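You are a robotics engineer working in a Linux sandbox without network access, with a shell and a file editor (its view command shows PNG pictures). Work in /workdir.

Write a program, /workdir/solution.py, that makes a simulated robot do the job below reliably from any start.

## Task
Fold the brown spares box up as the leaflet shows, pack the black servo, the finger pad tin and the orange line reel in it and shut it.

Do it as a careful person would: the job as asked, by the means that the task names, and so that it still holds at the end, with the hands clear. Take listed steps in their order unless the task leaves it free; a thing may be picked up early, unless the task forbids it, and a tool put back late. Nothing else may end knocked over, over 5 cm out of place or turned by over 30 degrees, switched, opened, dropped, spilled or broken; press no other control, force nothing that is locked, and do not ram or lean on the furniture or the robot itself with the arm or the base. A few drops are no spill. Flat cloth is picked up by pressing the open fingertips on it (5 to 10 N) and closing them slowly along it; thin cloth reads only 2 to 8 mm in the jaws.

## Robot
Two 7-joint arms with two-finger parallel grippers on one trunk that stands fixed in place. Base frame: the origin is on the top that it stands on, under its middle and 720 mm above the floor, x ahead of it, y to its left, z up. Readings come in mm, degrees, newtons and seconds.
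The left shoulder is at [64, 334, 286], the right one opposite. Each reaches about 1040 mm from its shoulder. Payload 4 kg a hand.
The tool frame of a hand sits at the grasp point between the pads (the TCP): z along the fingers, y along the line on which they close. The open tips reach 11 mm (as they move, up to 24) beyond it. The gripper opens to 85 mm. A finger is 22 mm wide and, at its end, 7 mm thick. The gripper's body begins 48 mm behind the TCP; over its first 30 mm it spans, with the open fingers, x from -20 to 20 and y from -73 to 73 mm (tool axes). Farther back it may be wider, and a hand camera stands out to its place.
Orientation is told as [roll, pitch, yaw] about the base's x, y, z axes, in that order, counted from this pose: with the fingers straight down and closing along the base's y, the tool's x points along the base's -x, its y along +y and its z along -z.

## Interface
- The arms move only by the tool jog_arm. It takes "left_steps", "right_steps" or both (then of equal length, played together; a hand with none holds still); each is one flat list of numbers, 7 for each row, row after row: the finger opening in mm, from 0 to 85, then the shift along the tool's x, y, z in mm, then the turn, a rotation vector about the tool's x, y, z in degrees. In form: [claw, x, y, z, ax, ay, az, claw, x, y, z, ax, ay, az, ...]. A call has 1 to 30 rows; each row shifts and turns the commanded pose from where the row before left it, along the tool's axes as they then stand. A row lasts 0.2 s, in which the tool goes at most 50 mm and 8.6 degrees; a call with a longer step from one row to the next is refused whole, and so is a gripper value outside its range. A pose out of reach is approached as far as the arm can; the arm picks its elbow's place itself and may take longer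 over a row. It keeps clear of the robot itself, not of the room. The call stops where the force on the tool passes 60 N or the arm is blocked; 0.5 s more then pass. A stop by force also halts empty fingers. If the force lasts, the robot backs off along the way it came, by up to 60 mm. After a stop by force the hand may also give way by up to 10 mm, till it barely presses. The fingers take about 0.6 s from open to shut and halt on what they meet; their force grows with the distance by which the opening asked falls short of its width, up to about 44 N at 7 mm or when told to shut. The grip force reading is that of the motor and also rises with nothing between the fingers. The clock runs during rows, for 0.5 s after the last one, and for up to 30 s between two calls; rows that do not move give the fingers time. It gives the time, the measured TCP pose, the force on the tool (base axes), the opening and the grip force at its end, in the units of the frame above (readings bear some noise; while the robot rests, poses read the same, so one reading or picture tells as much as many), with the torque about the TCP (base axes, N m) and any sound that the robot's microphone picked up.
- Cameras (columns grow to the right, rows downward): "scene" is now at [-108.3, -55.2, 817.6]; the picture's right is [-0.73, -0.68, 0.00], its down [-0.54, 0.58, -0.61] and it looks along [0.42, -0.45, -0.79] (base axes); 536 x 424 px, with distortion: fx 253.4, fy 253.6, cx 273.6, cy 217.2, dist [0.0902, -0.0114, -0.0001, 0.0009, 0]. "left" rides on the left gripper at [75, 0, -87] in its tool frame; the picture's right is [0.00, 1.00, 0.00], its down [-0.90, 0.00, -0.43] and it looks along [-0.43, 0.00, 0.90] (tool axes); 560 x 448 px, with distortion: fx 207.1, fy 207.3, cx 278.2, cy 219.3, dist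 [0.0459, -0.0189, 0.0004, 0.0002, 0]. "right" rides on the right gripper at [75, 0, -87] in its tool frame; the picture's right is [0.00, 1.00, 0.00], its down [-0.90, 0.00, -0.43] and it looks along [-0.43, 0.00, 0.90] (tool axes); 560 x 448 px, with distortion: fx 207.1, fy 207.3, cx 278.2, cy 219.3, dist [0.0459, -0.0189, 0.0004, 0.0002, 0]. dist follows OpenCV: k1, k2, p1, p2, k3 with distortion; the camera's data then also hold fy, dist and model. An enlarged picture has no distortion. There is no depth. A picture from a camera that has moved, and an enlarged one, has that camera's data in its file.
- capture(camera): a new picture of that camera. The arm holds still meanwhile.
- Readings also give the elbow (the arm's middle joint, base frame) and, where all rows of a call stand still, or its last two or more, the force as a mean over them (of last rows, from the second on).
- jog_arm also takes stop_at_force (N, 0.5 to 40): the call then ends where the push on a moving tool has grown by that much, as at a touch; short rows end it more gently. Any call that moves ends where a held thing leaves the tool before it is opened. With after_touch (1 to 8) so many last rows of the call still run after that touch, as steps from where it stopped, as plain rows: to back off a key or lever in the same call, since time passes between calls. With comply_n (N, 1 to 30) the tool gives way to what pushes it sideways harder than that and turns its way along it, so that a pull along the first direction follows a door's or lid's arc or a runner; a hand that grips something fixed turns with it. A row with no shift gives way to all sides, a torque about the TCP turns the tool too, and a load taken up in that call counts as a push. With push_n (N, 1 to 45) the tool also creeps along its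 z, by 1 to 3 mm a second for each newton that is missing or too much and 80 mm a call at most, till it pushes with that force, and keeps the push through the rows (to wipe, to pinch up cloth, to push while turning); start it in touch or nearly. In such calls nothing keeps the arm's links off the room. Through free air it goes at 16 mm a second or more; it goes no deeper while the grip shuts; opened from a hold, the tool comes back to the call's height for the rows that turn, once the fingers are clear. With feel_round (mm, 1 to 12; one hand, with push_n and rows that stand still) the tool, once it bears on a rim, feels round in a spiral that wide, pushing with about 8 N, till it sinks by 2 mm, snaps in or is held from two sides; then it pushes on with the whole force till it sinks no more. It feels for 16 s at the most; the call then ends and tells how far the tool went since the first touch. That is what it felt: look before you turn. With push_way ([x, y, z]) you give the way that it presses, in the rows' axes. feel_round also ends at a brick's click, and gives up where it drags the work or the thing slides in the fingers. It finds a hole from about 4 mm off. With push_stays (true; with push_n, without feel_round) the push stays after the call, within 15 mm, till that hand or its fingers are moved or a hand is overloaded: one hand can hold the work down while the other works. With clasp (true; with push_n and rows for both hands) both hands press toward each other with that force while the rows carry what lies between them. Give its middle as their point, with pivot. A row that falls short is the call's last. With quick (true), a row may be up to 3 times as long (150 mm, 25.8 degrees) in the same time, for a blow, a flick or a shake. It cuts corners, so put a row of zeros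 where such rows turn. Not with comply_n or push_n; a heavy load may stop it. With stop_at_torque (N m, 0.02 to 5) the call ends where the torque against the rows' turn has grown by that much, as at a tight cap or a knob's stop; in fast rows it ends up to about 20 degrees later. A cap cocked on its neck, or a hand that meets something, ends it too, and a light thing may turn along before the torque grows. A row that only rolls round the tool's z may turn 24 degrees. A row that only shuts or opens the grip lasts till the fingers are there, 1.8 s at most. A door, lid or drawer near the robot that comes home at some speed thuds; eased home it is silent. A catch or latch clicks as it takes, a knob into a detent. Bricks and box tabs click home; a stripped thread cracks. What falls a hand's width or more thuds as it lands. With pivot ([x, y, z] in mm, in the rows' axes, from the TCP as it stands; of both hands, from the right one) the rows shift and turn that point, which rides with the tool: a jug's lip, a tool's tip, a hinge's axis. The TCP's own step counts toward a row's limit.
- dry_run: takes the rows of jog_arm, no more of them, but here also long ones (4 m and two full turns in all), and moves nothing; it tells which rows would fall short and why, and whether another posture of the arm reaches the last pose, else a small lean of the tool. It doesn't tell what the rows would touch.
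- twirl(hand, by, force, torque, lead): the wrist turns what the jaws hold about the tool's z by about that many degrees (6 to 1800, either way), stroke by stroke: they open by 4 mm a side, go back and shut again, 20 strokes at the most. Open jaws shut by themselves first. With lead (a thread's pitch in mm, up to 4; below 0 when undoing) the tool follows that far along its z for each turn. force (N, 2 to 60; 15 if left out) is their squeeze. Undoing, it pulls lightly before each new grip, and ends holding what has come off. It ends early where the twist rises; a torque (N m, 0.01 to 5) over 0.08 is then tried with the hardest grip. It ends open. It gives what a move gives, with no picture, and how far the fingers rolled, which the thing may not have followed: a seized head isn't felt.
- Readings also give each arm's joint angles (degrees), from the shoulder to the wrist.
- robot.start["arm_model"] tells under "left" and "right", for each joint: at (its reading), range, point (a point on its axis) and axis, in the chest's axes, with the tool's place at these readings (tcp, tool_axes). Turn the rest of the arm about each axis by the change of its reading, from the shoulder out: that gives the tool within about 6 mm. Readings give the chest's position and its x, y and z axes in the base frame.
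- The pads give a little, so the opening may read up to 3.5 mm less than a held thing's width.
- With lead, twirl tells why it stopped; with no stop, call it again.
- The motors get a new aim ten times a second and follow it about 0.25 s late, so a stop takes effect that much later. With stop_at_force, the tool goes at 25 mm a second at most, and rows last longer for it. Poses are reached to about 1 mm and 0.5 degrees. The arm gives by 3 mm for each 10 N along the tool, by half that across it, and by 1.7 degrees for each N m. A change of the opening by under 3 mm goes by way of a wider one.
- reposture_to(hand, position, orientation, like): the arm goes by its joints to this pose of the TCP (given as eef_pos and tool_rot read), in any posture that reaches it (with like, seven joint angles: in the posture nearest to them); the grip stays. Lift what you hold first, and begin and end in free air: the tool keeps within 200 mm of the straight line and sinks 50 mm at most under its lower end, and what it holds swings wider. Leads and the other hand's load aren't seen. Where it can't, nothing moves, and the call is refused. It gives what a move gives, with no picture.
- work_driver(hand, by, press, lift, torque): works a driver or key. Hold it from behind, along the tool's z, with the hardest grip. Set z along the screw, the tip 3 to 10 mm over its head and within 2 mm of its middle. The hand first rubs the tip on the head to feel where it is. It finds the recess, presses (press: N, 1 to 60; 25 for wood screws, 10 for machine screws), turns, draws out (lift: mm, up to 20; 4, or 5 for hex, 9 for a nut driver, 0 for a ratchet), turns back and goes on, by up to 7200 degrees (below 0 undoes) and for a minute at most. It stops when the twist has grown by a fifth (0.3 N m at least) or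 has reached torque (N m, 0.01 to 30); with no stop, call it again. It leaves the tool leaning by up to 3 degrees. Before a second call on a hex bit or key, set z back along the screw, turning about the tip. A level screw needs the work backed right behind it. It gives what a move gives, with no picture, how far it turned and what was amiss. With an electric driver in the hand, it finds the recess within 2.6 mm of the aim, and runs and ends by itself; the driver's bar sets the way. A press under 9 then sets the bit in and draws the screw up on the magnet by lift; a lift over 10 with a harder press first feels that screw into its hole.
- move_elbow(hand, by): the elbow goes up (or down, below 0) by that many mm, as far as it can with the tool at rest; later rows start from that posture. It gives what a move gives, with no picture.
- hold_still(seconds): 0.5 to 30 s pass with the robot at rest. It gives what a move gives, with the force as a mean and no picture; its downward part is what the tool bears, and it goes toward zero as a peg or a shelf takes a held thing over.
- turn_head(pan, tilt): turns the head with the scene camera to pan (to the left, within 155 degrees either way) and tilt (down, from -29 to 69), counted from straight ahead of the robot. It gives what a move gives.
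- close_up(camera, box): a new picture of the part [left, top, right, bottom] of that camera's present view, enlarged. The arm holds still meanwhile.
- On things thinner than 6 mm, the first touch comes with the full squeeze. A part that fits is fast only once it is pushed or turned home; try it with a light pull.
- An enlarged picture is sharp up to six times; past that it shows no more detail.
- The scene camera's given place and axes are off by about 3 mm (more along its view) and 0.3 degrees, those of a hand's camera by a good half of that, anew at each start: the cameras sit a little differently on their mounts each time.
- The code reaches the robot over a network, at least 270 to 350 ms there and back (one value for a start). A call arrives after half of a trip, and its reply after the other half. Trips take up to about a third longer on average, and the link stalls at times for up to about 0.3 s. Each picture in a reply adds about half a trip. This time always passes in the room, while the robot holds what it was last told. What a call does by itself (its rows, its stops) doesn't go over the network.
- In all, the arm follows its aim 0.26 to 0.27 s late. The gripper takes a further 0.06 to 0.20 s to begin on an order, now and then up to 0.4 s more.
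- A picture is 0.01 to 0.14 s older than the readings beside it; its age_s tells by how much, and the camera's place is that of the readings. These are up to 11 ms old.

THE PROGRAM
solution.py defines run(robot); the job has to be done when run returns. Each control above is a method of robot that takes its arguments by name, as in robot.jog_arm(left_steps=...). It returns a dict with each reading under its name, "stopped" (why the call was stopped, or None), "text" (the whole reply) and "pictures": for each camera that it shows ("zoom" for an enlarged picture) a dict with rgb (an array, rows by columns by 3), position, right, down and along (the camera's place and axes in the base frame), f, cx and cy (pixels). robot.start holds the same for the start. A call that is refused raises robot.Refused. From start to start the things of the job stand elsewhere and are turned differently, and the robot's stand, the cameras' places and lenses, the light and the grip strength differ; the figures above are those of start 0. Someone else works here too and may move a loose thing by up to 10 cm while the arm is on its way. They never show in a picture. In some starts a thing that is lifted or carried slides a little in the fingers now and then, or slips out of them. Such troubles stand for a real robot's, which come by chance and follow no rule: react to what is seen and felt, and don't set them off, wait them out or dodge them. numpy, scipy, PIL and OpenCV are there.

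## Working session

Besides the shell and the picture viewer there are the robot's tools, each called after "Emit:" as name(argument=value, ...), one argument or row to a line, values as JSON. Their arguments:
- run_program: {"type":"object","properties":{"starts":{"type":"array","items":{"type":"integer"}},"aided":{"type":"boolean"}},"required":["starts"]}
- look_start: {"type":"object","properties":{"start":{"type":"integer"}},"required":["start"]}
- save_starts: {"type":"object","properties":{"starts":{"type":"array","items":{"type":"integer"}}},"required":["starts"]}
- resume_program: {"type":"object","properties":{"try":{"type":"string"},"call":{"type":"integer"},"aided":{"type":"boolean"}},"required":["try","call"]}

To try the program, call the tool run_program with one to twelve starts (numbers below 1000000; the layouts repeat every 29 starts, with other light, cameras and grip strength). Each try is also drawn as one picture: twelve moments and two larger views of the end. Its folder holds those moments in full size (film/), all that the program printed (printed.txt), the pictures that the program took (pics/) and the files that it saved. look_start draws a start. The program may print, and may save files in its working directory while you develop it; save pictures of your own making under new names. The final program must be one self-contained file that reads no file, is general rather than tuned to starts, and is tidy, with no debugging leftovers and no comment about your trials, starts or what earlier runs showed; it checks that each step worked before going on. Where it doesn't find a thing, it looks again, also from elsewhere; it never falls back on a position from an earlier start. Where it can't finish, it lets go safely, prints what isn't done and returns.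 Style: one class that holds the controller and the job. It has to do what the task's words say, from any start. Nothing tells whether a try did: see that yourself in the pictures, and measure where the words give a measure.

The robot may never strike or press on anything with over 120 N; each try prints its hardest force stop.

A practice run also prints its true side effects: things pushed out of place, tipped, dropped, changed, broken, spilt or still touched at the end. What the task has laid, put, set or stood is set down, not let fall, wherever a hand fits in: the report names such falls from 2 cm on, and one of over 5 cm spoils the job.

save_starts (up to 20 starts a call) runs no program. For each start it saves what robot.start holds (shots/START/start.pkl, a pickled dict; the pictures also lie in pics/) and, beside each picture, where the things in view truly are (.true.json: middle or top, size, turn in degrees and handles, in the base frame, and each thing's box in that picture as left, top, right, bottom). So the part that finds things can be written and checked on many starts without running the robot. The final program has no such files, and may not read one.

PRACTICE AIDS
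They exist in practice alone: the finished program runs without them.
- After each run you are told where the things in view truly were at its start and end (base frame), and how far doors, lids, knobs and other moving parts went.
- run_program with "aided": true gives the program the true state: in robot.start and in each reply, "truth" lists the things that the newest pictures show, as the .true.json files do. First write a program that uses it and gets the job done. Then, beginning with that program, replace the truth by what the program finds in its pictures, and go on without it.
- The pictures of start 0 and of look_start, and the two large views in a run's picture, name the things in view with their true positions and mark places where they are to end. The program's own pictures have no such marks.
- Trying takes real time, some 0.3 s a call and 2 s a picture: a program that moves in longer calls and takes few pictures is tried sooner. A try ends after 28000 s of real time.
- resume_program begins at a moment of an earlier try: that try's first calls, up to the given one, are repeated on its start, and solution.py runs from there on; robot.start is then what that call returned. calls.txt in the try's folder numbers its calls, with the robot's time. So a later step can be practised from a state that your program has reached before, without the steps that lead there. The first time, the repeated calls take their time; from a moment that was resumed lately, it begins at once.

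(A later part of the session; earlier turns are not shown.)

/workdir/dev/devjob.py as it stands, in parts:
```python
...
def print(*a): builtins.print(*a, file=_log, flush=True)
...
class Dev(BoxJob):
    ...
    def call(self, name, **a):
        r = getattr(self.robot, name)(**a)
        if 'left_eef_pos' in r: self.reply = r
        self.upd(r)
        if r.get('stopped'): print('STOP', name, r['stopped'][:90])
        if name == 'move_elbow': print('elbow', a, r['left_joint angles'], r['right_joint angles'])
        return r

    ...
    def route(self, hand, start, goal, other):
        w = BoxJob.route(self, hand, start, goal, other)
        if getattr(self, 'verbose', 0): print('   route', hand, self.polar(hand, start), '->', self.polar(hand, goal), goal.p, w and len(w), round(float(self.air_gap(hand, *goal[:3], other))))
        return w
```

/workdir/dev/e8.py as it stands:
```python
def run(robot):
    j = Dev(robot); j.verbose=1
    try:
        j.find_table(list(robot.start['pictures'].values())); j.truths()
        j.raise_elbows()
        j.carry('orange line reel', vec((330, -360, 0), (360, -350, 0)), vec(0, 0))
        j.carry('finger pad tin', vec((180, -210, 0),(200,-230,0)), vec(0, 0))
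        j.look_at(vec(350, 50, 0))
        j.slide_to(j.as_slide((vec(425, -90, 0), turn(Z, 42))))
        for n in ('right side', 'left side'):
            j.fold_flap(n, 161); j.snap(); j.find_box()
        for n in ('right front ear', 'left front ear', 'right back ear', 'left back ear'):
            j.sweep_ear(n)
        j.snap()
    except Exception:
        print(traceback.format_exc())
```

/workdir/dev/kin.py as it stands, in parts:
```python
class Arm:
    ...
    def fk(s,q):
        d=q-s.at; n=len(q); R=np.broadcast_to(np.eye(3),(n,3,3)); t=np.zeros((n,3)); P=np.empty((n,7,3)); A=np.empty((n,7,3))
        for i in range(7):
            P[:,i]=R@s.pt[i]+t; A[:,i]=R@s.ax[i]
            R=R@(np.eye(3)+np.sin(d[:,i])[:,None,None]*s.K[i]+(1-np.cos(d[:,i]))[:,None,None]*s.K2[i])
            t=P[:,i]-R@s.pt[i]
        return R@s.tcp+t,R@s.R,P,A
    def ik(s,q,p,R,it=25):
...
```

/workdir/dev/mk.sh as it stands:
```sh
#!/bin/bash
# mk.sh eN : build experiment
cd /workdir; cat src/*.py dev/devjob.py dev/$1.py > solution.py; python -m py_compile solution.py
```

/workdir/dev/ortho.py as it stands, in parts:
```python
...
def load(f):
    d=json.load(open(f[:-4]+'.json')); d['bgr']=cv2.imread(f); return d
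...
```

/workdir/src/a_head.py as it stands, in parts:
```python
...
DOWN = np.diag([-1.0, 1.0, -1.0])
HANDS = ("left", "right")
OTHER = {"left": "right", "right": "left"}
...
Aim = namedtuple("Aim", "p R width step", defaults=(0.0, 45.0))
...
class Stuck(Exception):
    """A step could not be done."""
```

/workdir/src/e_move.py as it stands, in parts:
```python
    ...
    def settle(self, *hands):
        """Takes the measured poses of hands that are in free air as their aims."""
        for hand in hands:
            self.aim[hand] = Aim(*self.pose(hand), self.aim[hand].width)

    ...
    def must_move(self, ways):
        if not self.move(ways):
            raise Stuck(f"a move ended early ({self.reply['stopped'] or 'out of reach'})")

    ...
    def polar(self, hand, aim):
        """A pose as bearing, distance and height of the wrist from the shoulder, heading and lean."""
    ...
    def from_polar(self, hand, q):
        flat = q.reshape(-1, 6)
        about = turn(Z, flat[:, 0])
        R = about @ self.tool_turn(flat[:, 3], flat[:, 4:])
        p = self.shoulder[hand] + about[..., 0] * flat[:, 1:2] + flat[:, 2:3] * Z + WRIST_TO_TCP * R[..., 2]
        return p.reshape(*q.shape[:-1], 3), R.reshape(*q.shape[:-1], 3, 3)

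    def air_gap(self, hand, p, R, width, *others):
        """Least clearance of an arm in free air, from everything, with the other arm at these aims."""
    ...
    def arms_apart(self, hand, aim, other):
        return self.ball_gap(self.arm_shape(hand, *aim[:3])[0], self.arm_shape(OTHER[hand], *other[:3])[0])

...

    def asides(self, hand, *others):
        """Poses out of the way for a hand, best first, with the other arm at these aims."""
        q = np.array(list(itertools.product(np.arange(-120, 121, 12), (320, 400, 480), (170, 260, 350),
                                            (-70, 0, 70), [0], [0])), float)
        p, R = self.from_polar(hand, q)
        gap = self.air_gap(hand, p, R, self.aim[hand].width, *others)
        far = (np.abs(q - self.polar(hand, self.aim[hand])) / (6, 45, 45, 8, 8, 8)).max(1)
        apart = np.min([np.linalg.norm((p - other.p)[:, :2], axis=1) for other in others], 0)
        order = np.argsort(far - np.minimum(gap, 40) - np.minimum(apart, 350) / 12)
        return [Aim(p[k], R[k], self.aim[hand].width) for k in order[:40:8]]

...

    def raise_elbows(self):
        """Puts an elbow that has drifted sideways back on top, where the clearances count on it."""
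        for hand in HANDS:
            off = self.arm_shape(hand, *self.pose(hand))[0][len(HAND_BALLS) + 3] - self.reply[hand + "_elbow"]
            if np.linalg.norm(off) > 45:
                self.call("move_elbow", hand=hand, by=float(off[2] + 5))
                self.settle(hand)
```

```bash
cd /workdir; python - <<'E'
s=open('/workdir/src/e_move.py').read()
a=s.index("    def asides("); b=s.index("    def raise_elbows")
s=s[:a]+'''    def aside(self, hand, *others):
        """A pose out of the way for a hand, on its own side, with the other arm at these aims."""
        q = np.array(list(itertools.product(np.arange(-96, 97, 12), (320, 400, 480), (170, 260, 330),
                                            (-70, 0, 70), [0], [0])), float)
        p, R = self.from_polar(hand, q)
        gap = self.air_gap(hand, p, R, self.aim[hand].width, *others)
        far = (np.abs(q - self.polar(hand, self.aim[hand])) / (6, 45, 45, 8, 8, 8)).max(1)
        apart = np.min([np.linalg.norm((p - other.p)[:, :2], axis=1) for other in others], 0)
        across = np.maximum(250 - p[:, 1] * np.sign(self.shoulder[hand][1]), 0)
        k = np.argmin(far / 2 + across / 12 - np.minimum(gap, 40) - np.minimum(apart, 350) / 12)
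        return Aim(p[k], R[k], self.aim[hand].width)

    def plans(self, goals):
        """Orders of single moves that may bring the hands to their goals, the shortest first."""
        for order in itertools.permutations(goals):
            if len(order) == 2 or self.arms_apart(order[0], goals[order[0]], self.aim[OTHER[order[0]]]) > 70:
                yield [(hand, goals[hand]) for hand in order]
        for order in itertools.permutations(goals):
            hand, other = order[0], OTHER[order[0]]
            yield [(other, self.aside(other, self.aim[hand], goals[hand]))] + [(h, goals[h]) for h in order]
        for order in itertools.permutations(goals):
            hand, other = order[0], OTHER[order[0]]
            away = self.aside(other, goals[hand])
            yield [(hand, self.aside(hand, self.aim[other], away)), (other, away)] + [(h, goals[h]) for h in order]

    def bring(self, goals):
        """Brings one hand or both through free air to these aims; a hand that is in the way goes aside."""
        self.settle(*HANDS)
        for plan in self.plans(goals):
            aims, legs = dict(self.aim), []
            for hand, goal in plan:
                way = self.route(hand, aims[hand], goal, aims[OTHER[hand]])
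                if way is None:
                    break
                aims[hand] = goal
                legs.append({hand: way})
            else:
                for leg in legs:
                    self.must_move(leg)
                    self.raise_elbows()
                self.settle(*HANDS)
                return
        raise Stuck("no free way for the arms")

'''+s[b:]
open('/workdir/src/e_move.py','w').write(s)
s=open('dev/devjob.py').read()
s=s.replace('''        r = getattr(self.robot, name)(**a)
''','''        before = self.reply
        r = getattr(self.robot, name)(**a)
        if name in ('jog_arm', 'move_elbow'):
            keep = lambda d: {k: v for k, v in d.items() if k not in ('pictures', 'truth', 'arm_model')}
            with open('calls.pkl', 'ab') as f: pickle.dump((name, a, keep(before), keep(r)), f)
''')
open('dev/devjob.py','w').write(s)
E
sed -i 's/vec((330, -360, 0), (360, -350, 0))/vec((330, -330, 0), (360, -320, 0))/; s/j.verbose=1/j.verbose=0/' dev/e8.py; dev/mk.sh e8; python dev/fake.py 17 | grep -v 'down:\|push:\|arc:\|upright:\|over:\|swept:\|done:\|plan'
```

```text
box 53.000000000000014 [286.4 125.    4.2]
box 65.10000000000001 [368.1 -26.8  42. ]
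box 90.60000000000001 [368.1 -26.8  42. ]
box 119.30000000000001 [368.1 -26.8  42. ]
 9.392843961715698
```

Emit:
run_program(
  starts=[17],
  aided=true,
)

```text
start 17: the program ran to its end; ended at 295 s after 127 calls; force stops 0; side effects: none; picture: runs/021_start17/film.png
truly, at the start (base frame, mm): brown spares box middle [259.0, 289.0, 2.0], turned 17.0 degrees; black servo middle [91.0, -174.0, 10.0], turned -64.0 degrees; brown spares box inside top [258.0, 291.0, 3.0], turned 17.0 degrees; finger pad tin middle [96.0, 142.0, 10.0], turned 12.0 degrees; orange line reel middle [238.0, -94.0, 10.0], turned 108.0 degrees; leaflet middle [530.0, 357.0, 133.0], turned -88.0 degrees; brown spares box right lid wing middle [288.0, 551.0, 2.0], turned to 0.0 degrees (shut 90.0, open 0.0); brown spares box inner wall middle [311.0, 121.0, 2.0], turned to 0.0 degrees (shut 90.0, open 0.0); brown spares box right back ear middle [333.0, 439.0, 2.0], turned to 0.0 degrees (shut 90.0, open 0.0); brown spares box wall top middle [303.0, 147.0, 2.0], turned to -0.0 degrees (shut 90.0, open 0.0); brown spares box front wall middle [295.0, 173.0, 2.0], turned to -0.0 degrees (shut 90.0, open 0.0); brown spares box right front ear middle [406.0, 207.0, 2.0], turned to -0.0 degrees (shut 90.0, open 0.0); brown spares box left front ear middle [185.0, 138.0, 2.0], turned to -0.0 degrees (shut 90.0, open 0.0); brown spares box right side middle [370.0, 324.0, 2.0], turned to 0.0 degrees (shut 90.0, open 0.0); brown spares box lid middle [188.0, 516.0, 2.0], turned to 0.0 degrees (shut 90.0, open 0.0); brown spares box back wall middle [223.0, 405.0, 2.0], turned to -0.0 degrees (shut 90.0, open 0.0)
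truly, at the end (base frame, mm): brown spares box middle [460.0, -91.0, 2.0], turned 40.0 degrees; black servo middle [91.0, -174.0, 10.0], turned -64.0 degrees; brown spares box inside top [458.0, -90.0, 3.0], turned 40.0 degrees; finger pad tin middle [176.0, -212.0, 10.0], turned 79.0 degrees; orange line reel middle [329.0, -328.0, 10.0], turned 180.0 degrees; brown spares box left back ear middle [342.0, -66.0, 34.0], turned to 86.1 degrees (shut 90.0, open 0.0); brown spares box front wall middle [538.0, -184.0, 2.0], turned to 0.4 degrees (shut 90.0, open 0.0); brown spares box left side middle [384.0, -156.0, 25.0], turned to 71.2 degrees (shut 90.0, open 0.0); brown spares box back wall middle [381.0, 1.0, 2.0], turned to -0.0 degrees (shut 90.0, open 0.0); brown spares box wall top middle [556.0, -205.0, 2.0], turned to 0.3 degrees (shut 90.0, open 0.0); brown spares box left front ear middle [458.0, -252.0, 23.0], turned to -13.1 degrees (shut 90.0, open 0.0); brown spares box inner wall middle [574.0, -226.0, 2.0], turned to 0.1 degrees (shut 90.0, open 0.0); brown spares box right side middle [548.0, -16.0, 6.0], turned to 10.1 degrees (shut 90.0, open 0.0); brown spares box right front ear middle [627.0, -110.0, 6.0], turned to 0.2 degrees (shut 90.0, open 0.0); brown spares box left lid wing middle [223.0, 23.0, 2.0], turned to 0.7 degrees (shut 90.0, open 0.0); brown spares box lid middle [306.0, 89.0, 2.0], turned to 0.0 degrees (shut 90.0, open 0.0)
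truly, parts that move: brown spares box right lid wing turns from 90 (shut) to 0 (open) degrees: 0 at the start, 0 to 1 on the way, 1 at the end; brown spares box inner wall turns from 90 (shut) to 0 (open) degrees: 0 at the start, 0 to 0.1 on the way, 0.1 at the end; brown spares box right back ear turns from 90 (shut) to 0 (open) degrees: 0 at the start, 0 to 0.4 on the way, 0.4 at the end; brown spares box wall top turns from 90 (shut) to 0 (open) degrees: -0 at the start, -0 to 0.3 on the way, 0.3 at the end; brown spares box front wall turns from 90 (shut) to 0 (open) degrees: -0 at the start, -0 to 0.5 on the way, 0.4 at the end; brown spares box right front ear turns from 90 (shut) to 0 (open) degrees: -0 at the start, -0 to 0.2 on the way, 0.2 at the end; brown spares box left front ear turns from 90 (shut) to 0 (open) degrees: -0 at the start, -28.1 to 0.2 on the way, -13.1 at the end; brown spares box right side turns from 90 (shut) to 0 (open) degrees: 0 at the start, 0 to 10.1 on the way, 10.1 at the end
```

```bash
cd /workdir; cat $(ls -d runs/*|tail -1)/log.txt
```

```text
elbow {'hand': 'left', 'by': 9.0612212949884} [-22.6, 20.8, 12.9, 80.9, -4.6, 78.8, -144.4] [49.7, 21.9, 3.3, 75.0, -1.3, 83.1, 133.5]
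elbow {'hand': 'right', 'by': 6.691003998931706} [-22.6, 20.8, 12.9, 80.9, -4.7, 78.8, -144.4] [28.0, 24.6, 22.1, 109.4, -12.0, 48.3, 82.2]
elbow {'hand': 'left', 'by': 40.819939141134114} [53.1, 41.5, -10.6, 89.7, -4.9, 59.1, -46.6] [28.0, 24.7, 22.1, 109.4, -12.0, 48.3, 82.2]
elbow {'hand': 'left', 'by': 8.821725860598121} [57.2, 20.3, -22.7, 134.1, 6.5, 42.3, -16.9] [34.6, 32.5, 16.2, 95.2, -10.5, 53.7, 79.3]
elbow {'hand': 'left', 'by': 7.251104876307181} [65.2, 20.0, -13.4, 135.2, 3.2, 40.0, -13.1] [26.9, 24.6, 20.6, 110.0, -11.9, 47.5, 82.5]
elbow {'hand': 'right', 'by': 45.527496629951884} [-51.1, 29.6, 8.3, 117.4, -4.8, 50.4, 115.6] [75.5, 48.0, 7.6, 73.1, -6.6, 59.4, -104.7]
box 70.8 [274.4 182.3   7.2] expected [286.4 125.    4.2]
box 85.0 [310.5  14.4  16.8] expected [342.7  -4.6  27.1]
elbow {'hand': 'right', 'by': 5.526420980403941} [29.2, 25.1, -16.0, 129.3, 8.5, 44.1, 99.9] [40.2, 36.3, 15.2, 102.2, -9.1, 59.9, -100.3]
box 96.0 [340.8 -30.2  29.8] expected [368.1 -26.8  42. ]
elbow {'hand': 'left', 'by': 8.14321751892578} [48.4, 28.0, -8.9, 121.2, 4.9, 48.1, 104.0] [36.4, 37.5, 14.2, 96.1, -11.7, 47.4, -99.5]
box 105.9 [358.3 -34.8  36.6] expected [368.1 -26.8  42. ]
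box 121.3 [362.2 -33.4  38.4] expected [368.1 -26.8  42. ]
box 129.4 [363.4 -32.   39.1] expected [368.1 -26.8  42. ]
box 137.1 [364.9 -30.5  39.6] expected [368.1 -26.8  42. ]
box 148.8 [368.  -29.2  40.3] expected [368.1 -26.8  42. ]
  plan 22 right push x [ 1. -0. -0.] z [-0.  0. -1.] [164.1  30.   25.4] hold [-63.5  30.    3. ] x [-0.7 -0.7  0.1] z [ 0.2 -0.3 -0.9]
elbow {'hand': 'right', 'by': 12.558904609268552} [12.1, 13.0, 16.4, 91.9, -3.8, 75.9, 74.5] [34.1, 51.6, -7.0, 68.4, 6.4, 61.6, -1.4]
163 down: r tip[158.8  30.7   1.8] e[-1  1  1] F[ 0  0 -1] l tip[-63.5  31.7   3. ] e[ 0  2 16] F[ 0  9 37] |  | box [0. 0.] -0.0 
165 push: r tip[151.4  30.9   5.1] e[10  1  5] F[15 -1  0] l tip[-63.5  31.5   3.1] e[-11   2  17] F[-11  12  38] | RS4 | box [0. 0.] -0.0 
170 arc: r tip[129.1  30.4  34.7] e[-1  0  3] F[ 0 -1  0] l tip[-61.6  29.3   3. ] e[-9 -1 16] F[-9  8 35] | RS10 | box [ 2. -3.] 0.3 
173 upright: r tip[101.   31.   36.6] e[0 1 2] F[0 1 1] l tip[-61.4  29.1   2.9] e[ 2 -1 16] F[ 3  6 36] | RS10 | box [ 2. -3.] 0.3 
176 over: r tip[65.9 31.7 13.6] e[1 2 1] F[1 0 0] l tip[-61.5  29.    2.9] e[ 2 -1 16] F[ 3  6 36] | RS10 | box [ 2. -3.] 0.3 
178 done: r tip[63.1 29.7 75.8] e[-2  0  0] F[-1  1  1] l tip[-63.9  33.2  72.9] e[ 0  3 -4] F[1 0 1] | RS10 | box [ 1. -1.] 0.1 
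box 177.5 [368.9 -29.3  40.5] expected [368.  -29.2  40.3]
  plan 17 right push x [-1.  0. -0.] z [ 0.   0.4 -0.9] [-164.1   20.2   25.9] hold [63.5 30.   3. ] x [1.  0.  0.1] z [ 0.1 -0.2 -1. ]
elbow {'hand': 'right', 'by': 9.261367240098593} [12.8, 15.4, 16.0, 122.5, -6.5, 42.9, 77.5] [17.0, 27.3, 10.9, 131.4, -39.7, 42.4, -111.6]
elbow {'hand': 'left', 'by': 27.020011035994457} [61.5, 36.6, 25.7, 104.4, -25.9, 29.3, -61.4] [17.0, 27.3, 11.0, 131.4, -39.7, 42.5, -111.6]
199 down: r tip[-159.9   29.2    4.9] e[ 0 -1  1] F[ 0  0 -1] l tip[62.9 27.5  2.9] e[ 0 -2 18] F[-1 11 33] | RS10 | box [ 0. -1.] -1.0 
202 push: r tip[-150.6   29.6    2.6] e[-9  0  0] F[-18  -5   3] l tip[63.  27.3  3.2] e[10 -2 18] F[11 11 33] | RS10 | box [-1. -2.] -1.1 
207 arc: r tip[-136.6   29.2   35.2] e[-7 -1  1] F[-16  -4   7] l tip[63.2 26.7  3. ] e[10 -3 18] F[12 10 32] | RS10 LS42 | box [ 0. -3.] -1.0 
209 upright: r tip[-99.8  28.6  49.7] e[ 1 -2 13] F[-4  1 32] l tip[63.4 26.2  3. ] e[ 0 -4 18] F[ 0  9 30] | RS10 LS90 | box [ 0. -3.] -1.0 
212 over: r tip[-68.8  27.8  23.8] e[-4 -2  9] F[-11  -1  22] l tip[63.5 26.1  3. ] e[ 0 -4 18] F[ 1  8 31] | LFE-25 RS10 LS147 LBE-25 | box [ 0. -3.] -1.0 
214 done: r tip[-66.4  28.5  79.4] e[-2 -1  2] F[ 0  0 -1] l tip[61.1 28.6 76.2] e[-2 -1  0] F[-1  0  0] | LFE-14 RS10 LS75 LBE-15 | box [34. -4.] 4.8 
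box 213.6 [391.6 -15.2  45.2] expected [368.9 -29.3  40.5]
  plan -8 right push x [-0.7  0.7 -0.3] z [ 0.2 -0.2 -0.9] [ 119.  -122.3   87. ] hold [45. 70.  3.] x [ 0.7  0.7 -0.1] z [-0.  -0.1 -1. ]
elbow {'hand': 'left', 'by': 12.493279946982852} [50.2, 34.8, 8.4, 102.8, -4.3, 28.5, -80.9] [5.7, 52.4, -41.7, 85.4, 59.0, 49.0, 110.4]
elbow {'hand': 'right', 'by': 44.53075205867685} [50.2, 34.8, 8.4, 102.9, -4.3, 28.5, -80.8] [24.0, 44.9, -7.4, 86.3, 24.1, 35.2, 133.7]
239 swept: r tip[ 62.6 -74.5  18.7] e[-1 -1  0] F[0 0 0] l tip[46.  69.1  3.5] e[ 1 -1  8] F[-1  4 13] | LFE-14 RS10 LS75 LBE-15 | box [0. 0.] 0.0 
241 done: r tip[ 64.6 -72.7  78.5] e[1 1 1] F[ 0 -1  0] l tip[43.6 70.7 77.9] e[-1  1  2] F[-1  0  1] | LFE-14 RS10 LS75 LBE-15 | box [0. 0.] 0.0 
  plan 35 right push x [-0.7 -0.7  0. ] z [ 0.  0. -1.] [-119.  -122.3   87. ] hold [45. 70.  3.] x [ 0.7 -0.7 -0.1] z [-0.1  0.  -1. ]
elbow {'hand': 'left', 'by': 5.842551608834242} [48.8, 34.4, 14.3, 101.9, -17.1, 39.4, -114.8] [39.4, 34.6, 38.9, 114.0, -31.6, 42.2, -71.3]
elbow {'hand': 'right', 'by': 21.293041381556577} [48.8, 34.4, 14.3, 101.9, -17.2, 39.3, -114.8] [22.4, 30.8, 14.2, 113.3, -11.5, 37.1, -90.9]
265 swept: r tip[-57.1 -69.7  18.4] e[ 1 -2  1] F[ 0 -1  1] l tip[44.3 70.2  3.3] e[-1  0  8] F[-1  4 13] | LFE-15 RS10 LS73 LBE-15 | box [0. 0.] 0.0 
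267 done: r tip[-57.7 -68.8  76.5] e[ 0 -1  1] F[1 0 0] l tip[43.1 72.2 76.6] e[-2  2  1] F[0 0 0] | LFE-15 RS10 LS73 LBE-15 | box [0. 0.] 0.0 
  plan 21 left push x [-0.7 -0.7 -0.2] z [ 0.2  0.  -1. ] [119.  122.3  87. ] hold [  0. -70.   3.] x [-0.7 -0.7 -0.3] z [ 0.2  0.2 -1. ]
elbow {'hand': 'left', 'by': 10.523764563727582} [31.4, 36.3, -12.6, 104.1, 30.3, 43.9, 25.4] [33.3, 32.3, 16.1, 106.4, -12.9, 43.1, -99.9]
280 swept: l tip[64.8 69.  17.5] e[ 2  1 -1] F[-1 -1  0] r tip[ -0.5 -71.5   5.6] e[-1 -1  5] F[-4  2 11] | LFE-15 RS10 LS73 LBE-15 | box [ 1. -1.] 0.1 
281 done: l tip[65.2 69.5 75.2] e[ 2  2 -1] F[0 0 0] r tip[  0.3 -72.3  79.4] e[ 0 -2  2] F[0 0 0] | LFE-15 RS10 LS73 LBE-15 | box [ 1. -1.] 0.1 
  plan 33 left push x [-0.7 -0.7  0. ] z [ 0.  0. -1.] [-119.   122.3   87. ] hold [  0. -70.   3.] x [-0.7 -0.7 -0.3] z [ 0.2  0.2 -1. ]
elbow {'hand': 'left', 'by': 12.683876005908814} [61.3, 36.2, 0.4, 100.9, 0.1, 43.2, 28.8] [15.0, 36.6, 3.9, 99.7, -28.7, 46.2, -81.2]
292 swept: l tip[-58.4  68.   19.7] e[-1  0  2] F[1 1 1] r tip[  2.2 -74.9   5.6] e[ 2 -5  5] F[ 1 -5 12] | LFE-15 RS10 LS73 LBE167 | box [  8. -11.] 1.4 
294 done: l tip[-59.3  70.   76.5] e[-1  2  1] F[0 0 0] r tip[ -1.7 -69.6  76.2] e[-2  0 -1] F[0 0 0] | LFE-13 RS10 LS71 LBE87 | box [ -6. -17.] -0.9 
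```

```bash
cd /workdir
cat > /tmp/t.py <<'E'
import sys,pickle; sys.path.insert(0,'dev')
import numpy as np
from scipy.spatial.transform import Rotation as Rot
V=lambda *a:np.array(a,float)
exec(open('dev/kin.py').read())
np.set_printoptions(precision=1,suppress=True,linewidth=200)
C=[];f=open('runs/021_start17/calls.pkl','rb')
try:
    while 1: C.append(pickle.load(f))
except EOFError: pass
st=pickle.load(open('shots/17/start.pkl','rb'))
arm={h:Arm(st['arm_model'][h],np.array(st['chest position'])) for h in ('left','right')}
def sim(h,q,rows,W=None,L=300):
    a=arm[h]; q=np.radians([q]); p,R,_,_=a.fk(q); p=p[0];R=R[0]
    for r in rows:
        for k in range(2):
            p=p+R@r[1:4]/2; R=R@Rot.from_rotvec(np.radians(r[4:])/2).as_matrix(); q,ok,P=a.ik(q,p,R)
    return np.degrees(q[0])
if __name__=='__main__':
  n=0
  for name,a,b,r in C:
    if name=='jog_arm':
        for h in arm:
            if h+'_steps' in a:
                rows=np.reshape(a[h+'_steps'],(-1,7)); q0=np.array(b[h+'_joint angles']); q1=np.array(r[h+'_joint angles'])
                if np.abs(q1-q0).max()>30 and n<22:
                    n+=1; print(h[0],len(rows),round(r['time']-b['time'],1),q0,'->',q1,'minnorm err',sim(h,q0,rows)-q1)
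E
python /tmp/t.py
```

```text
r 13 3.9 [ 49.7  21.9   3.3  75.   -1.3  83.1 133.5] -> [ 31.6  25.2  27.  109.5 -14.8  48.8  85. ] minnorm err [ 1.1 -1.1  1.2  2.2 -0.3 -1.   0.6]
l 26 6.2 [ -22.6   20.8   12.9   80.9   -4.7   78.8 -144.4] -> [ 35.5  49.  -42.7  88.6  20.9  62.  -68.5] minnorm err [ 0.7 -2.7 -0.   2.8 -1.8 -1.1 -1.2]
l 10 3.1 [ 53.1  41.  -10.5  89.9  -5.2  59.6 -47. ] -> [  64.3   60.2    7.7   46.9  -21.6   66.6 -113.1] minnorm err [-0.4  0.1 -0.   0.1  0.2 -0.1  0.1]
l 17 4.4 [  65.    59.7    8.    48.6  -21.5   65.2 -113.6] -> [ 57.4  20.4 -22.7 134.1   6.6  42.2 -17. ] minnorm err [-2.4 -0.2  1.5  0.9  1.2 -1.   2.4]
l 11 3.2 [ 65.2  20.  -13.4 135.2   3.2  40.  -13.1] -> [ 70.   47.6   2.3  74.6 -17.4  64.4 -59.9] minnorm err [-0.7 -0.  -0.4 -0.2  0.5  0.4  0.1]
l 22 8.4 [ 70.2  47.9   1.8  74.6 -17.3  64.3 -60.3] -> [-51.1  29.5   8.3 117.4  -4.8  50.3 115.6] minnorm err [ 0.1  1.2 -1.9 -1.1  0.7  0.  -2.3]
r 16 4.0 [ 26.9  24.6  20.6 110.  -11.9  47.5  82.5] -> [ 94.5  54.4  47.1  74.1 -39.8  68.1 -83. ] minnorm err [-1.5  1.4  0.1 -2.6 -0.8  1.1  0.5]
l 24 5.7 [-51.3  38.6   8.2 119.5  -7.5  39.4 118.2] -> [ -1.1  37.1  -4.2 125.3   4.9  34.8 104.5] minnorm err [-0.1  0.1  0.1  0.5 -0.8 -0.8  1.1]
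r 24 5.7 [  76.    53.7    7.2   75.6   -7.5   51.2 -104.7] -> [ 63.9  36.1   7.9 121.3 -11.8  22.8 -98.7] minnorm err [-0.8 -0.1 -0.6  0.1  0.8  0.5 -0.6]
l 26 6.0 [-13.7  36.3  -1.6 127.8   2.   33.2 107.9] -> [ 24.5  39.   -9.8 120.7   9.9  38.7  99.9] minnorm err [-0.6  0.3 -1.   0.6  0.5 -0.9 -0.7]
r 5 3.2 [  36.3   37.9   13.7   95.5  -11.    48.2 -100.3] -> [ 20.3  15.2   9.8 123.   -3.9  42.1 -66.2] minnorm err [-1.4  0.4 -0.4 -0.1  0.2 -0.4  1.1]
l 7 3.0 [ 50.2  29.7 -10.  116.6   5.3  51.5 104.4] -> [ 44.2  45.4  -4.3  79.4   3.8  55.6 107.7] minnorm err [-0.4  0.2 -1.1 -0.6  0.9  0.3 -0.8]
r 12 3.4 [ 20.4  15.4   9.9 122.9  -3.8  42.2 -66.4] -> [  71.1   34.2    1.   101.6   -1.    44.3 -109. ] minnorm err [-1.   0.1 -0.9  0.5  0.7 -0.5 -0.4]
l 13 5.2 [ 42.7  52.1  -4.8  64.5   4.1  63.7 107.9] -> [12.2 13.  16.4 91.9 -3.8 75.9 74.5] minnorm err [ 0.4 -1.5 -0.7  1.9  0.6 -0.8 -0.7]
r 15 4.9 [  47.6   28.5    9.4  114.1   -7.2   38.  -103.1] -> [ 28.1  53.2 -19.6  68.   17.6  62.9  -8.4] minnorm err [ 1.1 -0.4  0.3  0.2 -0.4 -0.3 -0.9]
l 14 4.4 [12.1 13.  16.4 91.9 -3.8 75.9 74.5] -> [ 73.   36.4  11.7 102.9  15.4  28.9  17.7] minnorm err [ 0.2 -0.  -0.2  0.6  0.4 -0.2 -0.8]
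l 14 5.6 [ 73.1  36.   11.3 103.8  16.3  29.   16.6] -> [ 12.7  15.5  16.  122.5  -6.6  42.9  77.5] minnorm err [-1.  -0.9 -0.5  1.6  0.8 -0.9  0.1]
r 24 5.6 [32.4 39.  -7.8 92.1  6.5 50.5 -2.6] -> [  27.3   28.3   24.7  131.9  -45.3   47.  -104.8] minnorm err [ 1.1 -0.4  0.2  0.8 -0.4 -0.6 -0.2]
l 15 4.0 [ 12.8  15.4  16.  122.5  -6.5  42.9  77.5] -> [ 69.7  39.4  38.6 104.7 -40.3  33.5 -49.2] minnorm err [ -9.7  -2.6 -12.6  -2.9  14.4  -1.6 -11.2]
r 30 9.0 [  25.5   31.5   13.5  115.3  -37.7   51.5 -124.3] -> [ -8.2  41.8 -33.2  91.6  27.1  54.8  55.3] minnorm err [ 1.4 -0.5  1.2 -0.5 -1.   0.3  0.3]
r 12 3.2 [ -8.2  41.8 -33.2  91.6  27.1  54.8  55.3] -> [  5.7  52.4 -41.7  85.3  58.9  49.2 110.6] minnorm err [-0.1 -0.  -0.6  1.   1.1 -0.2 -1.7]
l 8 2.4 [ 50.2  34.8   8.4 102.9  -4.3  28.5 -80.8] -> [  50.6   36.    17.4  101.8  -20.2   39.2 -112. ] minnorm err [-0.  -0.6 -0.5  0.3  0.5  0.  -0.4]
```

```bash
cd /workdir; cp /tmp/t.py dev/calls.py; cat > /tmp/t.py <<'E'
import sys; sys.path.insert(0,'dev')
from calls import *
def pose(r,h): return np.array(r[h+'_eef_pos'],float),Rot.from_euler('xyz',r[h+'_tool_rot'],degrees=True).as_matrix()@DOWN
cmd={h:pose(C[0][2],h) for h in arm}
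D=[]
for k,(name,a,b,r) in enumerate(C):
    s=f"{k} {r['time']:.0f} {name[:4]}"
    for h in arm:
        if name=='move_elbow' and a['hand']==h: s+=f" {h[0]} moved {pose(r,h)[0]-pose(b,h)[0]}"
        if h+'_steps' in a:
            p,R=cmd[h]
            rows=np.reshape(a[h+'_steps'],(-1,7))
            for x in rows: p=p+R@x[1:4]; R=R@Rot.from_rotvec(np.radians(x[4:])).as_matrix()
            cmd[h]=p,R
        p,R=cmd[h]; q,Q=pose(r,h)
        s+=f" | {h[0]}{'*' if h+'_steps' in a else ' '} e{q-p} r{np.degrees(Rot.from_matrix(Q@R.T).as_rotvec())} F{np.round(r[h+'_wrist_force']).astype(int)}"
    if k<16 or 62<k<84: print(s)
E
python /tmp/t.py
```

```text
Traceback (most recent call last):
  File "/tmp/t.py", line 4, in <module>
    cmd={h:pose(C[0][2],h) for h in arm}
           ~~~~^^^^^^^^^^^
  File "/tmp/t.py", line 3, in pose
    def pose(r,h): return np.array(r[h+'_eef_pos'],float),Rot.from_euler('xyz',r[h+'_tool_rot'],degrees=True).as_matrix()@DOWN
                                                                                                                          ^^^^
NameError: name 'DOWN' is not defined
```

```bash
cd /workdir; sed -i 's/^V=lambda/DOWN=np.diag([-1.,1,-1]); V=lambda/' dev/calls.py; python /tmp/t.py
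```

```text
0 2 move l moved [0.  0.1 0.1] | l  e[0.  0.1 0.1] r[0. 0. 0.] F[0 0 0] | r  e[ 0.  -0.1  0.1] r[0.1 0.  0. ] F[0 0 0]
1 6 jog_ | l  e[ 0.1 -0.1  0. ] r[0. 0. 0.] F[-1  0  0] | r* e[1.2 0.1 0.4] r[ 0.   0.1 -0.1] F[0 1 0]
2 7 move | l  e[0. 0. 0.] r[0. 0. 0.] F[ 0  0 -1] r moved [ 0.2 -0.1  0.1] | r  e[ 1.4 -0.   0.5] r[ 0.   0.1 -0. ] F[0 0 0]
3 13 jog_ | l* e[ 0.3 -1.6 -2.3] r[ 0.2 -0.  -0.2] F[0 1 0] | r  e[ 1.3 -0.1  0.3] r[ 0.   0.1 -0. ] F[0 1 0]
4 16 move l moved [-0.1  0.5 -0.3] | l  e[ 0.2 -1.1 -2.6] r[ 0.1 -0.1 -0.1] F[ 0 -1  0] | r  e[ 1.3 -0.   0.3] r[ 0.   0.1 -0. ] F[ 0  0 -1]
5 19 jog_ | l* e[-1.5 -0.6 -0.5] r[ 0.3 -0.2  0.2] F[0 0 0] | r  e[ 1.3 -0.   0.3] r[ 0.   0.1 -0. ] F[0 0 0]
6 20 jog_ | l  e[-1.4 -0.6 -1. ] r[ 0.3 -0.2  0.2] F[0 0 0] | r* e[-1.9 -1.  -2.3] r[-0.1 -0.1 -0.2] F[0 0 0]
7 23 jog_ | l* e[ 2.1 -0.4  1.2] r[ 0.  -0.  -0.1] F[0 0 0] | r  e[-2.  -1.5 -1.9] r[-0.1 -0.1 -0.2] F[0 0 0]
8 27 jog_ | l* e[ 0.6  1.2 -0.5] r[-0.  -0.2  0.1] F[0 0 0] | r  e[-2.1 -1.4 -1.9] r[-0.1 -0.1 -0.2] F[0 0 0]
9 31 jog_ | l* e[-1.4  0.1  2.3] r[ 0.2  0.2 -0.2] F[-1  0  0] | r  e[-2.1 -1.4 -1.9] r[-0.1 -0.1 -0.2] F[0 0 1]
10 32 move l moved [0.2 0.  0.2] | l  e[-1.2  0.1  2.5] r[ 0.2  0.2 -0. ] F[0 0 0] | r  e[-2.1 -1.4 -1.8] r[-0.1 -0.1 -0.2] F[0 0 0]
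11 36 jog_ | l* e[-3.2  0.3 -0.2] r[ 0.1 -0.1 -0.1] F[0 0 0] | r  e[-2.1 -1.4 -1.8] r[-0.1 -0.1 -0.2] F[0 1 0]
12 37 jog_ | l  e[-2.8  0.1  0.1] r[ 0.  -0.  -0.1] F[ 0 -1 -1] | r* e[-3.2 -0.6 -3.8] r[ 0.4 -0.2  0.1] F[1 0 1]
13 39 move l moved [-0.1  0.   0. ] | l  e[-2.9  0.1  0.1] r[ 0.  -0.  -0.1] F[0 1 0] | r  e[-3.2 -0.5 -4.1] r[ 0.1 -0.   0.2] F[0 0 0]
14 42 jog_ | l* e[1.1 1.1 0.3] r[-0.1 -0.  -0. ] F[-1  0  0] | r  e[-3.1 -0.5 -4. ] r[ 0.2 -0.   0.2] F[0 0 0]
15 45 jog_ | l* e[ 0.8  1.2 -0.6] r[-0.1  0.1 -0.1] F[0 0 0] | r  e[-3.2 -0.5 -4.1] r[ 0.1 -0.   0.2] F[0 0 0]
63 162 jog_ | l* e[ 0.3 -0.7 15.2] r[ 0.1 -0.3  0.3] F[-5  7 30] | r* e[ 0.2 -0.5 -1.6] r[-0.2  0.1 -0.1] F[0 0 1]
64 163 jog_ | l* e[ 0.3 -0.8 18.6] r[-0.  -0.4  0.3] F[-6  7 37] | r  e[ 0.2 -0.4 -1.4] r[-0.2  0.1 -0.1] F[ 0  0 -1]
65 165 jog_ | l* e[-7.7 -7.8 18.7] r[-0.5  0.1 -0.1] F[-16   2  38] | r* e[8.2 6.8 2.7] r[ 0.9 -1.3 -0.1] F[12  8  0]
66 170 jog_ | l  e[-4.9 -8.2 18.6] r[-0.7 -0.1 -0.2] F[-12   0  35] | r* e[ 0.5 -0.5  0.9] r[-0.2  0.  -0.1] F[ 1 -1  0]
67 173 jog_ | l* e[ 3.4 -1.4 18.4] r[-0.2 -0.8  0.3] F[-2  6 36] | r* e[ 0.3  0.1 -0.2] r[-0.2  0.  -0.1] F[-1  0  1]
68 176 jog_ | l  e[ 3.4 -1.5 18.4] r[-0.2 -0.8  0.3] F[-2  6 36] | r* e[ 0.6  1.3 -1.4] r[-0.2  0.1 -0.1] F[0 1 0]
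69 178 jog_ | l* e[-0.6  0.5 -2. ] r[0.  0.2 0.1] F[1 0 1] | r* e[-0.3 -2.  -2.2] r[-0.2  0.  -0.1] F[-1  0  1]
70 183 jog_ | l* e[3.  0.2 2.1] r[-0.2  0.3  0.2] F[ 1  0 -1] | r  e[-0.4 -1.9 -2.3] r[-0.2  0.1 -0.1] F[0 0 0]
71 189 jog_ | l  e[3.  0.2 2.1] r[-0.2  0.2  0.1] F[0 1 1] | r* e[ 0.3  0.9 -0.5] r[ 0.1  0.  -0.2] F[0 0 1]
72 190 move | l  e[3.  0.2 2.1] r[-0.2  0.2  0.1] F[0 0 0] r moved [ 0.1  0.3 -0.5] | r  e[ 0.4  1.2 -1. ] r[ 0.1  0.  -0. ] F[0 0 1]
73 194 jog_ | l* e[-0.5  0.8 -2. ] r[ 0.  -0.1  0.2] F[ 0  1 -1] | r  e[ 0.4  1.1 -1. ] r[ 0.1  0.  -0. ] F[0 0 0]
74 196 move l moved [0.4 0.8 0.9] | l  e[-0.1  1.6 -1.1] r[ 0.  -0.1  0.1] F[0 0 0] | r  e[ 0.4  1.1 -0.9] r[ 0.1  0.  -0. ] F[-1  0  0]
75 198 jog_ | l* e[ 1.3 -0.1 12.4] r[-0.6  0.2  0. ] F[-6  7 27] | r* e[0.7 0.3 0.3] r[0.3 0.1 0. ] F[0 0 0]
76 199 jog_ | l* e[ 1.4 -0.2 16.7] r[-0.8  0.1 -0. ] F[-8  8 32] | r  e[0.8 0.3 0.4] r[0.3 0.1 0. ] F[ 0  0 -1]
77 202 jog_ | l* e[ 9.5  6.4 16.9] r[-0.4 -0.7  0.8] F[ 1 15 33] | r* e[-6.4 -5.2 -0.5] r[-0.8  1.   0.1] F[-11 -15   3]
78 207 jog_ | l  e[10.   6.1 16.7] r[-0.4 -0.8  0.8] F[ 2 15 32] | r* e[-4.1 -3.8  0.5] r[-0.6  0.8  0.1] F[-10 -13   7]
79 209 jog_ | l* e[ 2.5 -0.9 16.8] r[-0.9 -0.1  0.2] F[-6  7 30] | r* e[ 2.   0.4 11.9] r[ 0.9 -0.3  0.2] F[-3 -2 32]
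80 212 jog_ | l  e[ 2.6 -0.9 16.8] r[-0.9 -0.1  0.1] F[-4  6 31] | r* e[-1.2 -3.3  8. ] r[0.3 0.2 0.2] F[-8 -8 22]
81 214 jog_ | l* e[-0.9 -1.  -1.5] r[0.  0.1 0.1] F[-1  0  0] | r* e[ 0.1 -1.2  0.6] r[ 0.  -0.1  0. ] F[0 0 0]
82 223 jog_ | l  e[-0.9 -1.5 -1.2] r[0.1 0.1 0.1] F[ 0  0 -1] | r* e[ 2.  -0.9 -2.4] r[ 0.1  0.2 -0.1] F[0 1 0]
83 226 jog_ | l  e[-0.8 -1.5 -1.3] r[0.1 0.1 0.1] F[ 0 -1  0] | r* e[ 1.7 -0.2 -1. ] r[-0.1  0.3  0.2] F[0 0 0]
```

```bash
cd /workdir; cat > /tmp/t.py <<'E'
import sys; sys.path.insert(0,'dev')
from calls import *
np.set_printoptions(precision=2)
def pose(r,h): return np.array(r[h+'_eef_pos'],float),Rot.from_euler('xyz',r[h+'_tool_rot'],degrees=True).as_matrix()@DOWN
cmd={h:pose(C[0][2],h) for h in arm}
A=[];E=[];FR=[];EF=[]
for k,(name,a,b,r) in enumerate(C):
    for h in arm:
        if h+'_steps' in a:
            p,R=cmd[h]
            rows=np.reshape(a[h+'_steps'],(-1,7))
            for x in rows: p=p+R@x[1:4]; R=R@Rot.from_rotvec(np.radians(x[4:])).as_matrix()
            cmd[h]=p,R
        p,R=cmd[h]; q,Q=pose(r,h)
        F=np.array(r[h+'_wrist_force']); T=np.array(r[h+'_wrist_torque'])
        x,_,P,Ax=arm[h].fk(np.radians([r[h+'_joint angles']])); J=np.concatenate([np.cross(Ax[0],x[0]-P[0]),Ax[0]],1).T
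        e=np.r_[q-p,Rot.from_matrix(Q@R.T).as_rotvec()]
        S=np.array([1,1,1,300,300,300])
        if np.linalg.norm(F)>8:
            tau=J.T@np.r_[F,T*1000]
            A.append((J*tau)*S[:,None]); E.append(e*S)
        if k%20==0: print('fk err',x[0]-q)
A=np.array(A);E=np.array(E)
c=np.linalg.lstsq(A.reshape(-1,7),E.ravel(),rcond=None)[0]; print('K Nm/rad',1e-3/c, len(A))
res=E-A@c; print(res.std(0))
A2=np.stack([A[...,:4].sum(-1),A[...,4:].sum(-1)],-1); c=np.linalg.lstsq(A2.reshape(-1,2),E.ravel(),rcond=None)[0]; print(1e-3/c,(E-A2@c).std(0))
for e,p in list(zip(E,A2@c))[-22:]: print(e[:3],p[:3])
E
python /tmp/t.py
```

```text
fk err [-0.15  0.17 -0.14]
fk err [-0.32 -0.17  0.18]
fk err [-0.33 -0.29 -0.31]
fk err [-0.19 -0.17 -0.38]
fk err [ 0.15  0.49 -0.05]
fk err [ 0.13 -0.37 -0.  ]
fk err [-0.11 -0.09 -0.19]
fk err [ 0.3  -1.25 -0.14]
fk err [ 0.38  0.51 -0.5 ]
fk err [-0.12 -0.18 -0.63]
fk err [-0.19  0.04 -0.39]
fk err [-1.   -0.07 -0.44]
K Nm/rad [  571.53   523.34  1134.77 -1451.42   205.43   188.4     26.97] 47
[1.93 2.14 1.86 2.2  1.94 1.23]
[714.88 320.49] [1.85 2.36 2.69 2.1  1.86 0.94]
[ 3.42 -1.5  18.44] [ 6.66 -5.43 12.94]
[ 1.28 -0.12 12.37] [ 3.48 -2.94  8.75]
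[ 1.39 -0.22 16.73] [ 3.59 -3.68 10.3 ]
[ 9.5   6.44 16.91] [13.02  2.83 11.64]
[-6.41 -5.18 -0.54] [-7.59 -4.84 -1.48]
[10.    6.14 16.71] [14.19  3.14 11.74]
[-4.12 -3.8   0.45] [-6.92 -3.83 -0.81]
[ 2.49 -0.92 16.83] [ 5.42 -3.41 10.49]
[ 2.02  0.43 11.86] [-0.71  4.    6.28]
[ 2.59 -0.92 16.83] [ 6.7  -3.92 11.27]
[-1.15 -3.3   8.04] [-4.64 -0.    3.3 ]
[ 1.64 -0.02  6.2 ] [ 1.49 -1.2   4.18]
[ 1.74 -0.22  6.2 ] [ 0.68 -1.08  3.54]
[-0.25 -0.24  3.69] [-1.13 -0.14  2.26]
[ 0.58  0.59 18.07] [0.83 1.42 8.17]
[-0.25 -0.34  5.9 ] [-0.51 -0.41  3.75]
[ 0.68  0.59 18.07] [0.65 1.47 8.07]
[ 0.25 -0.74  5.9 ] [-0.26 -0.92  3.8 ]
[ 0.93 -0.71  4.68] [0.88 1.4  3.79]
[ 1.03 -0.71  4.68] [-0.38  1.28  3.03]
[ 2.07 -0.11  5.82] [1.77 3.09 4.84]
[ 6.97 -2.31  5.92] [ 7.2  -0.84  5.32]
```

```bash
cd /workdir; python - <<'E'
s=open('/tmp/t.py').read()
s=s[:s.index("A=np.array(A)")]
s=s.replace("A.append((J*tau)*S[:,None]); E.append(e*S)","""z=Q[:,2]; fz=z*(F@z); ft=F-fz; O=np.zeros(3)
            cols=[np.r_[fz,O],np.r_[ft,O],np.r_[O,T],np.r_[O,np.cross(z,F)],np.r_[np.cross(T,z),O]]
            A.append(np.c_[J*tau,np.array(cols).T]*S[:,None]); E.append(e*S)""").replace("if k%20==0","if 0")
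s+='''
A=np.array(A);E=np.array(E)
def fit(groups):
    B=np.stack([A[...,g].sum(-1) for g in groups],-1); c=np.linalg.lstsq(B.reshape(-1,len(groups)),E.ravel(),rcond=None)[0]
    print(groups,[f'{x:.3g}' for x in c],(E-B@c).std(0)); return B@c
fit([[i] for i in range(12)])
fit([[0,1,2,3],[4,5,6],[7],[8],[9],[10],[11]])
fit([[0,1,2,3],[4,5,6],[7]])
P=fit([[0,1,2,3],[4,5,6],[7],[8]])
for e,p in list(zip(E,P))[-28:]: print(e[:3],p[:3])
'''
open('/tmp/t2.py','w').write(s)
E
python /tmp/t2.py
```

```text
[[0], [1], [2], [3], [4], [5], [6], [7], [8], [9], [10], [11]] ['9.15e-07', '8.99e-07', '1.63e-06', '1.17e-06', '1.38e-06', '1.49e-06', '-4.15e-06', '0.282', '0.0259', '0.0311', '-0.000252', '1.59'] [0.71 0.8  0.82 0.6  0.6  0.67]
[[0, 1, 2, 3], [4, 5, 6], [7], [8], [9], [10], [11]] ['9.86e-07', '6.83e-07', '0.269', '0.164', '0.0315', '4.64e-05', '1.25'] [0.81 0.91 0.81 0.57 0.61 0.69]
[[0, 1, 2, 3], [4, 5, 6], [7]] ['9.3e-07', '3.01e-06', '0.278'] [1.02 1.03 0.84 1.41 1.53 0.96]
[[0, 1, 2, 3], [4, 5, 6], [7], [8]] ['8.96e-07', '2.54e-06', '0.284', '0.0874'] [0.97 0.89 0.83 1.42 1.53 0.91]
[ 0.33 -0.69 15.19] [-0.49 -1.02 14.19]
[ 0.32 -0.8  18.64] [-0.64 -2.23 17.82]
[-7.71 -7.75 18.69] [-6.46 -6.66 18.67]
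[8.21 6.75 2.73] [7.95 5.35 3.61]
[-4.91 -8.15 18.59] [-4.58 -7.62 18.06]
[ 3.42 -1.4  18.44] [ 2.04 -2.41 18.13]
[ 3.42 -1.5  18.44] [ 1.8  -2.12 17.95]
[ 1.28 -0.12 12.37] [ 0.4  -0.43 13.43]
[ 1.39 -0.22 16.73] [ 0.02 -0.6  15.94]
[ 9.5   6.44 16.91] [ 7.13  4.1  16.9 ]
[-6.41 -5.18 -0.54] [-5.79 -4.94  0.14]
[10.    6.14 16.71] [ 8.16  4.22 16.55]
[-4.12 -3.8   0.45] [-5.26 -4.29  1.49]
[ 2.49 -0.92 16.83] [ 1.63 -0.59 15.39]
[ 2.02  0.43 11.86] [ 0.09  0.83 12.38]
[ 2.59 -0.92 16.83] [ 2.65 -1.02 15.88]
[-1.15 -3.3   8.04] [-3.26 -1.93  7.85]
[ 1.64 -0.02  6.2 ] [ 0.41 -0.16  6.87]
[ 1.74 -0.22  6.2 ] [-0.17 -0.14  6.03]
[-0.25 -0.24  3.69] [-1.08  0.33  4.01]
[ 0.58  0.59 18.07] [-0.94  0.73 17.42]
[-0.25 -0.34  5.9 ] [-0.69  0.29  6.26]
[ 0.68  0.59 18.07] [-1.08  0.78 17.27]
[ 0.25 -0.74  5.9 ] [-0.49 -0.12  6.13]
[ 0.93 -0.71  4.68] [0.23 0.13 5.83]
[ 1.03 -0.71  4.68] [-0.74  0.09  5.06]
[ 2.07 -0.11  5.82] [0.95 1.43 6.66]
[ 6.97 -2.31  5.92] [ 5.2  -1.52  6.79]
```

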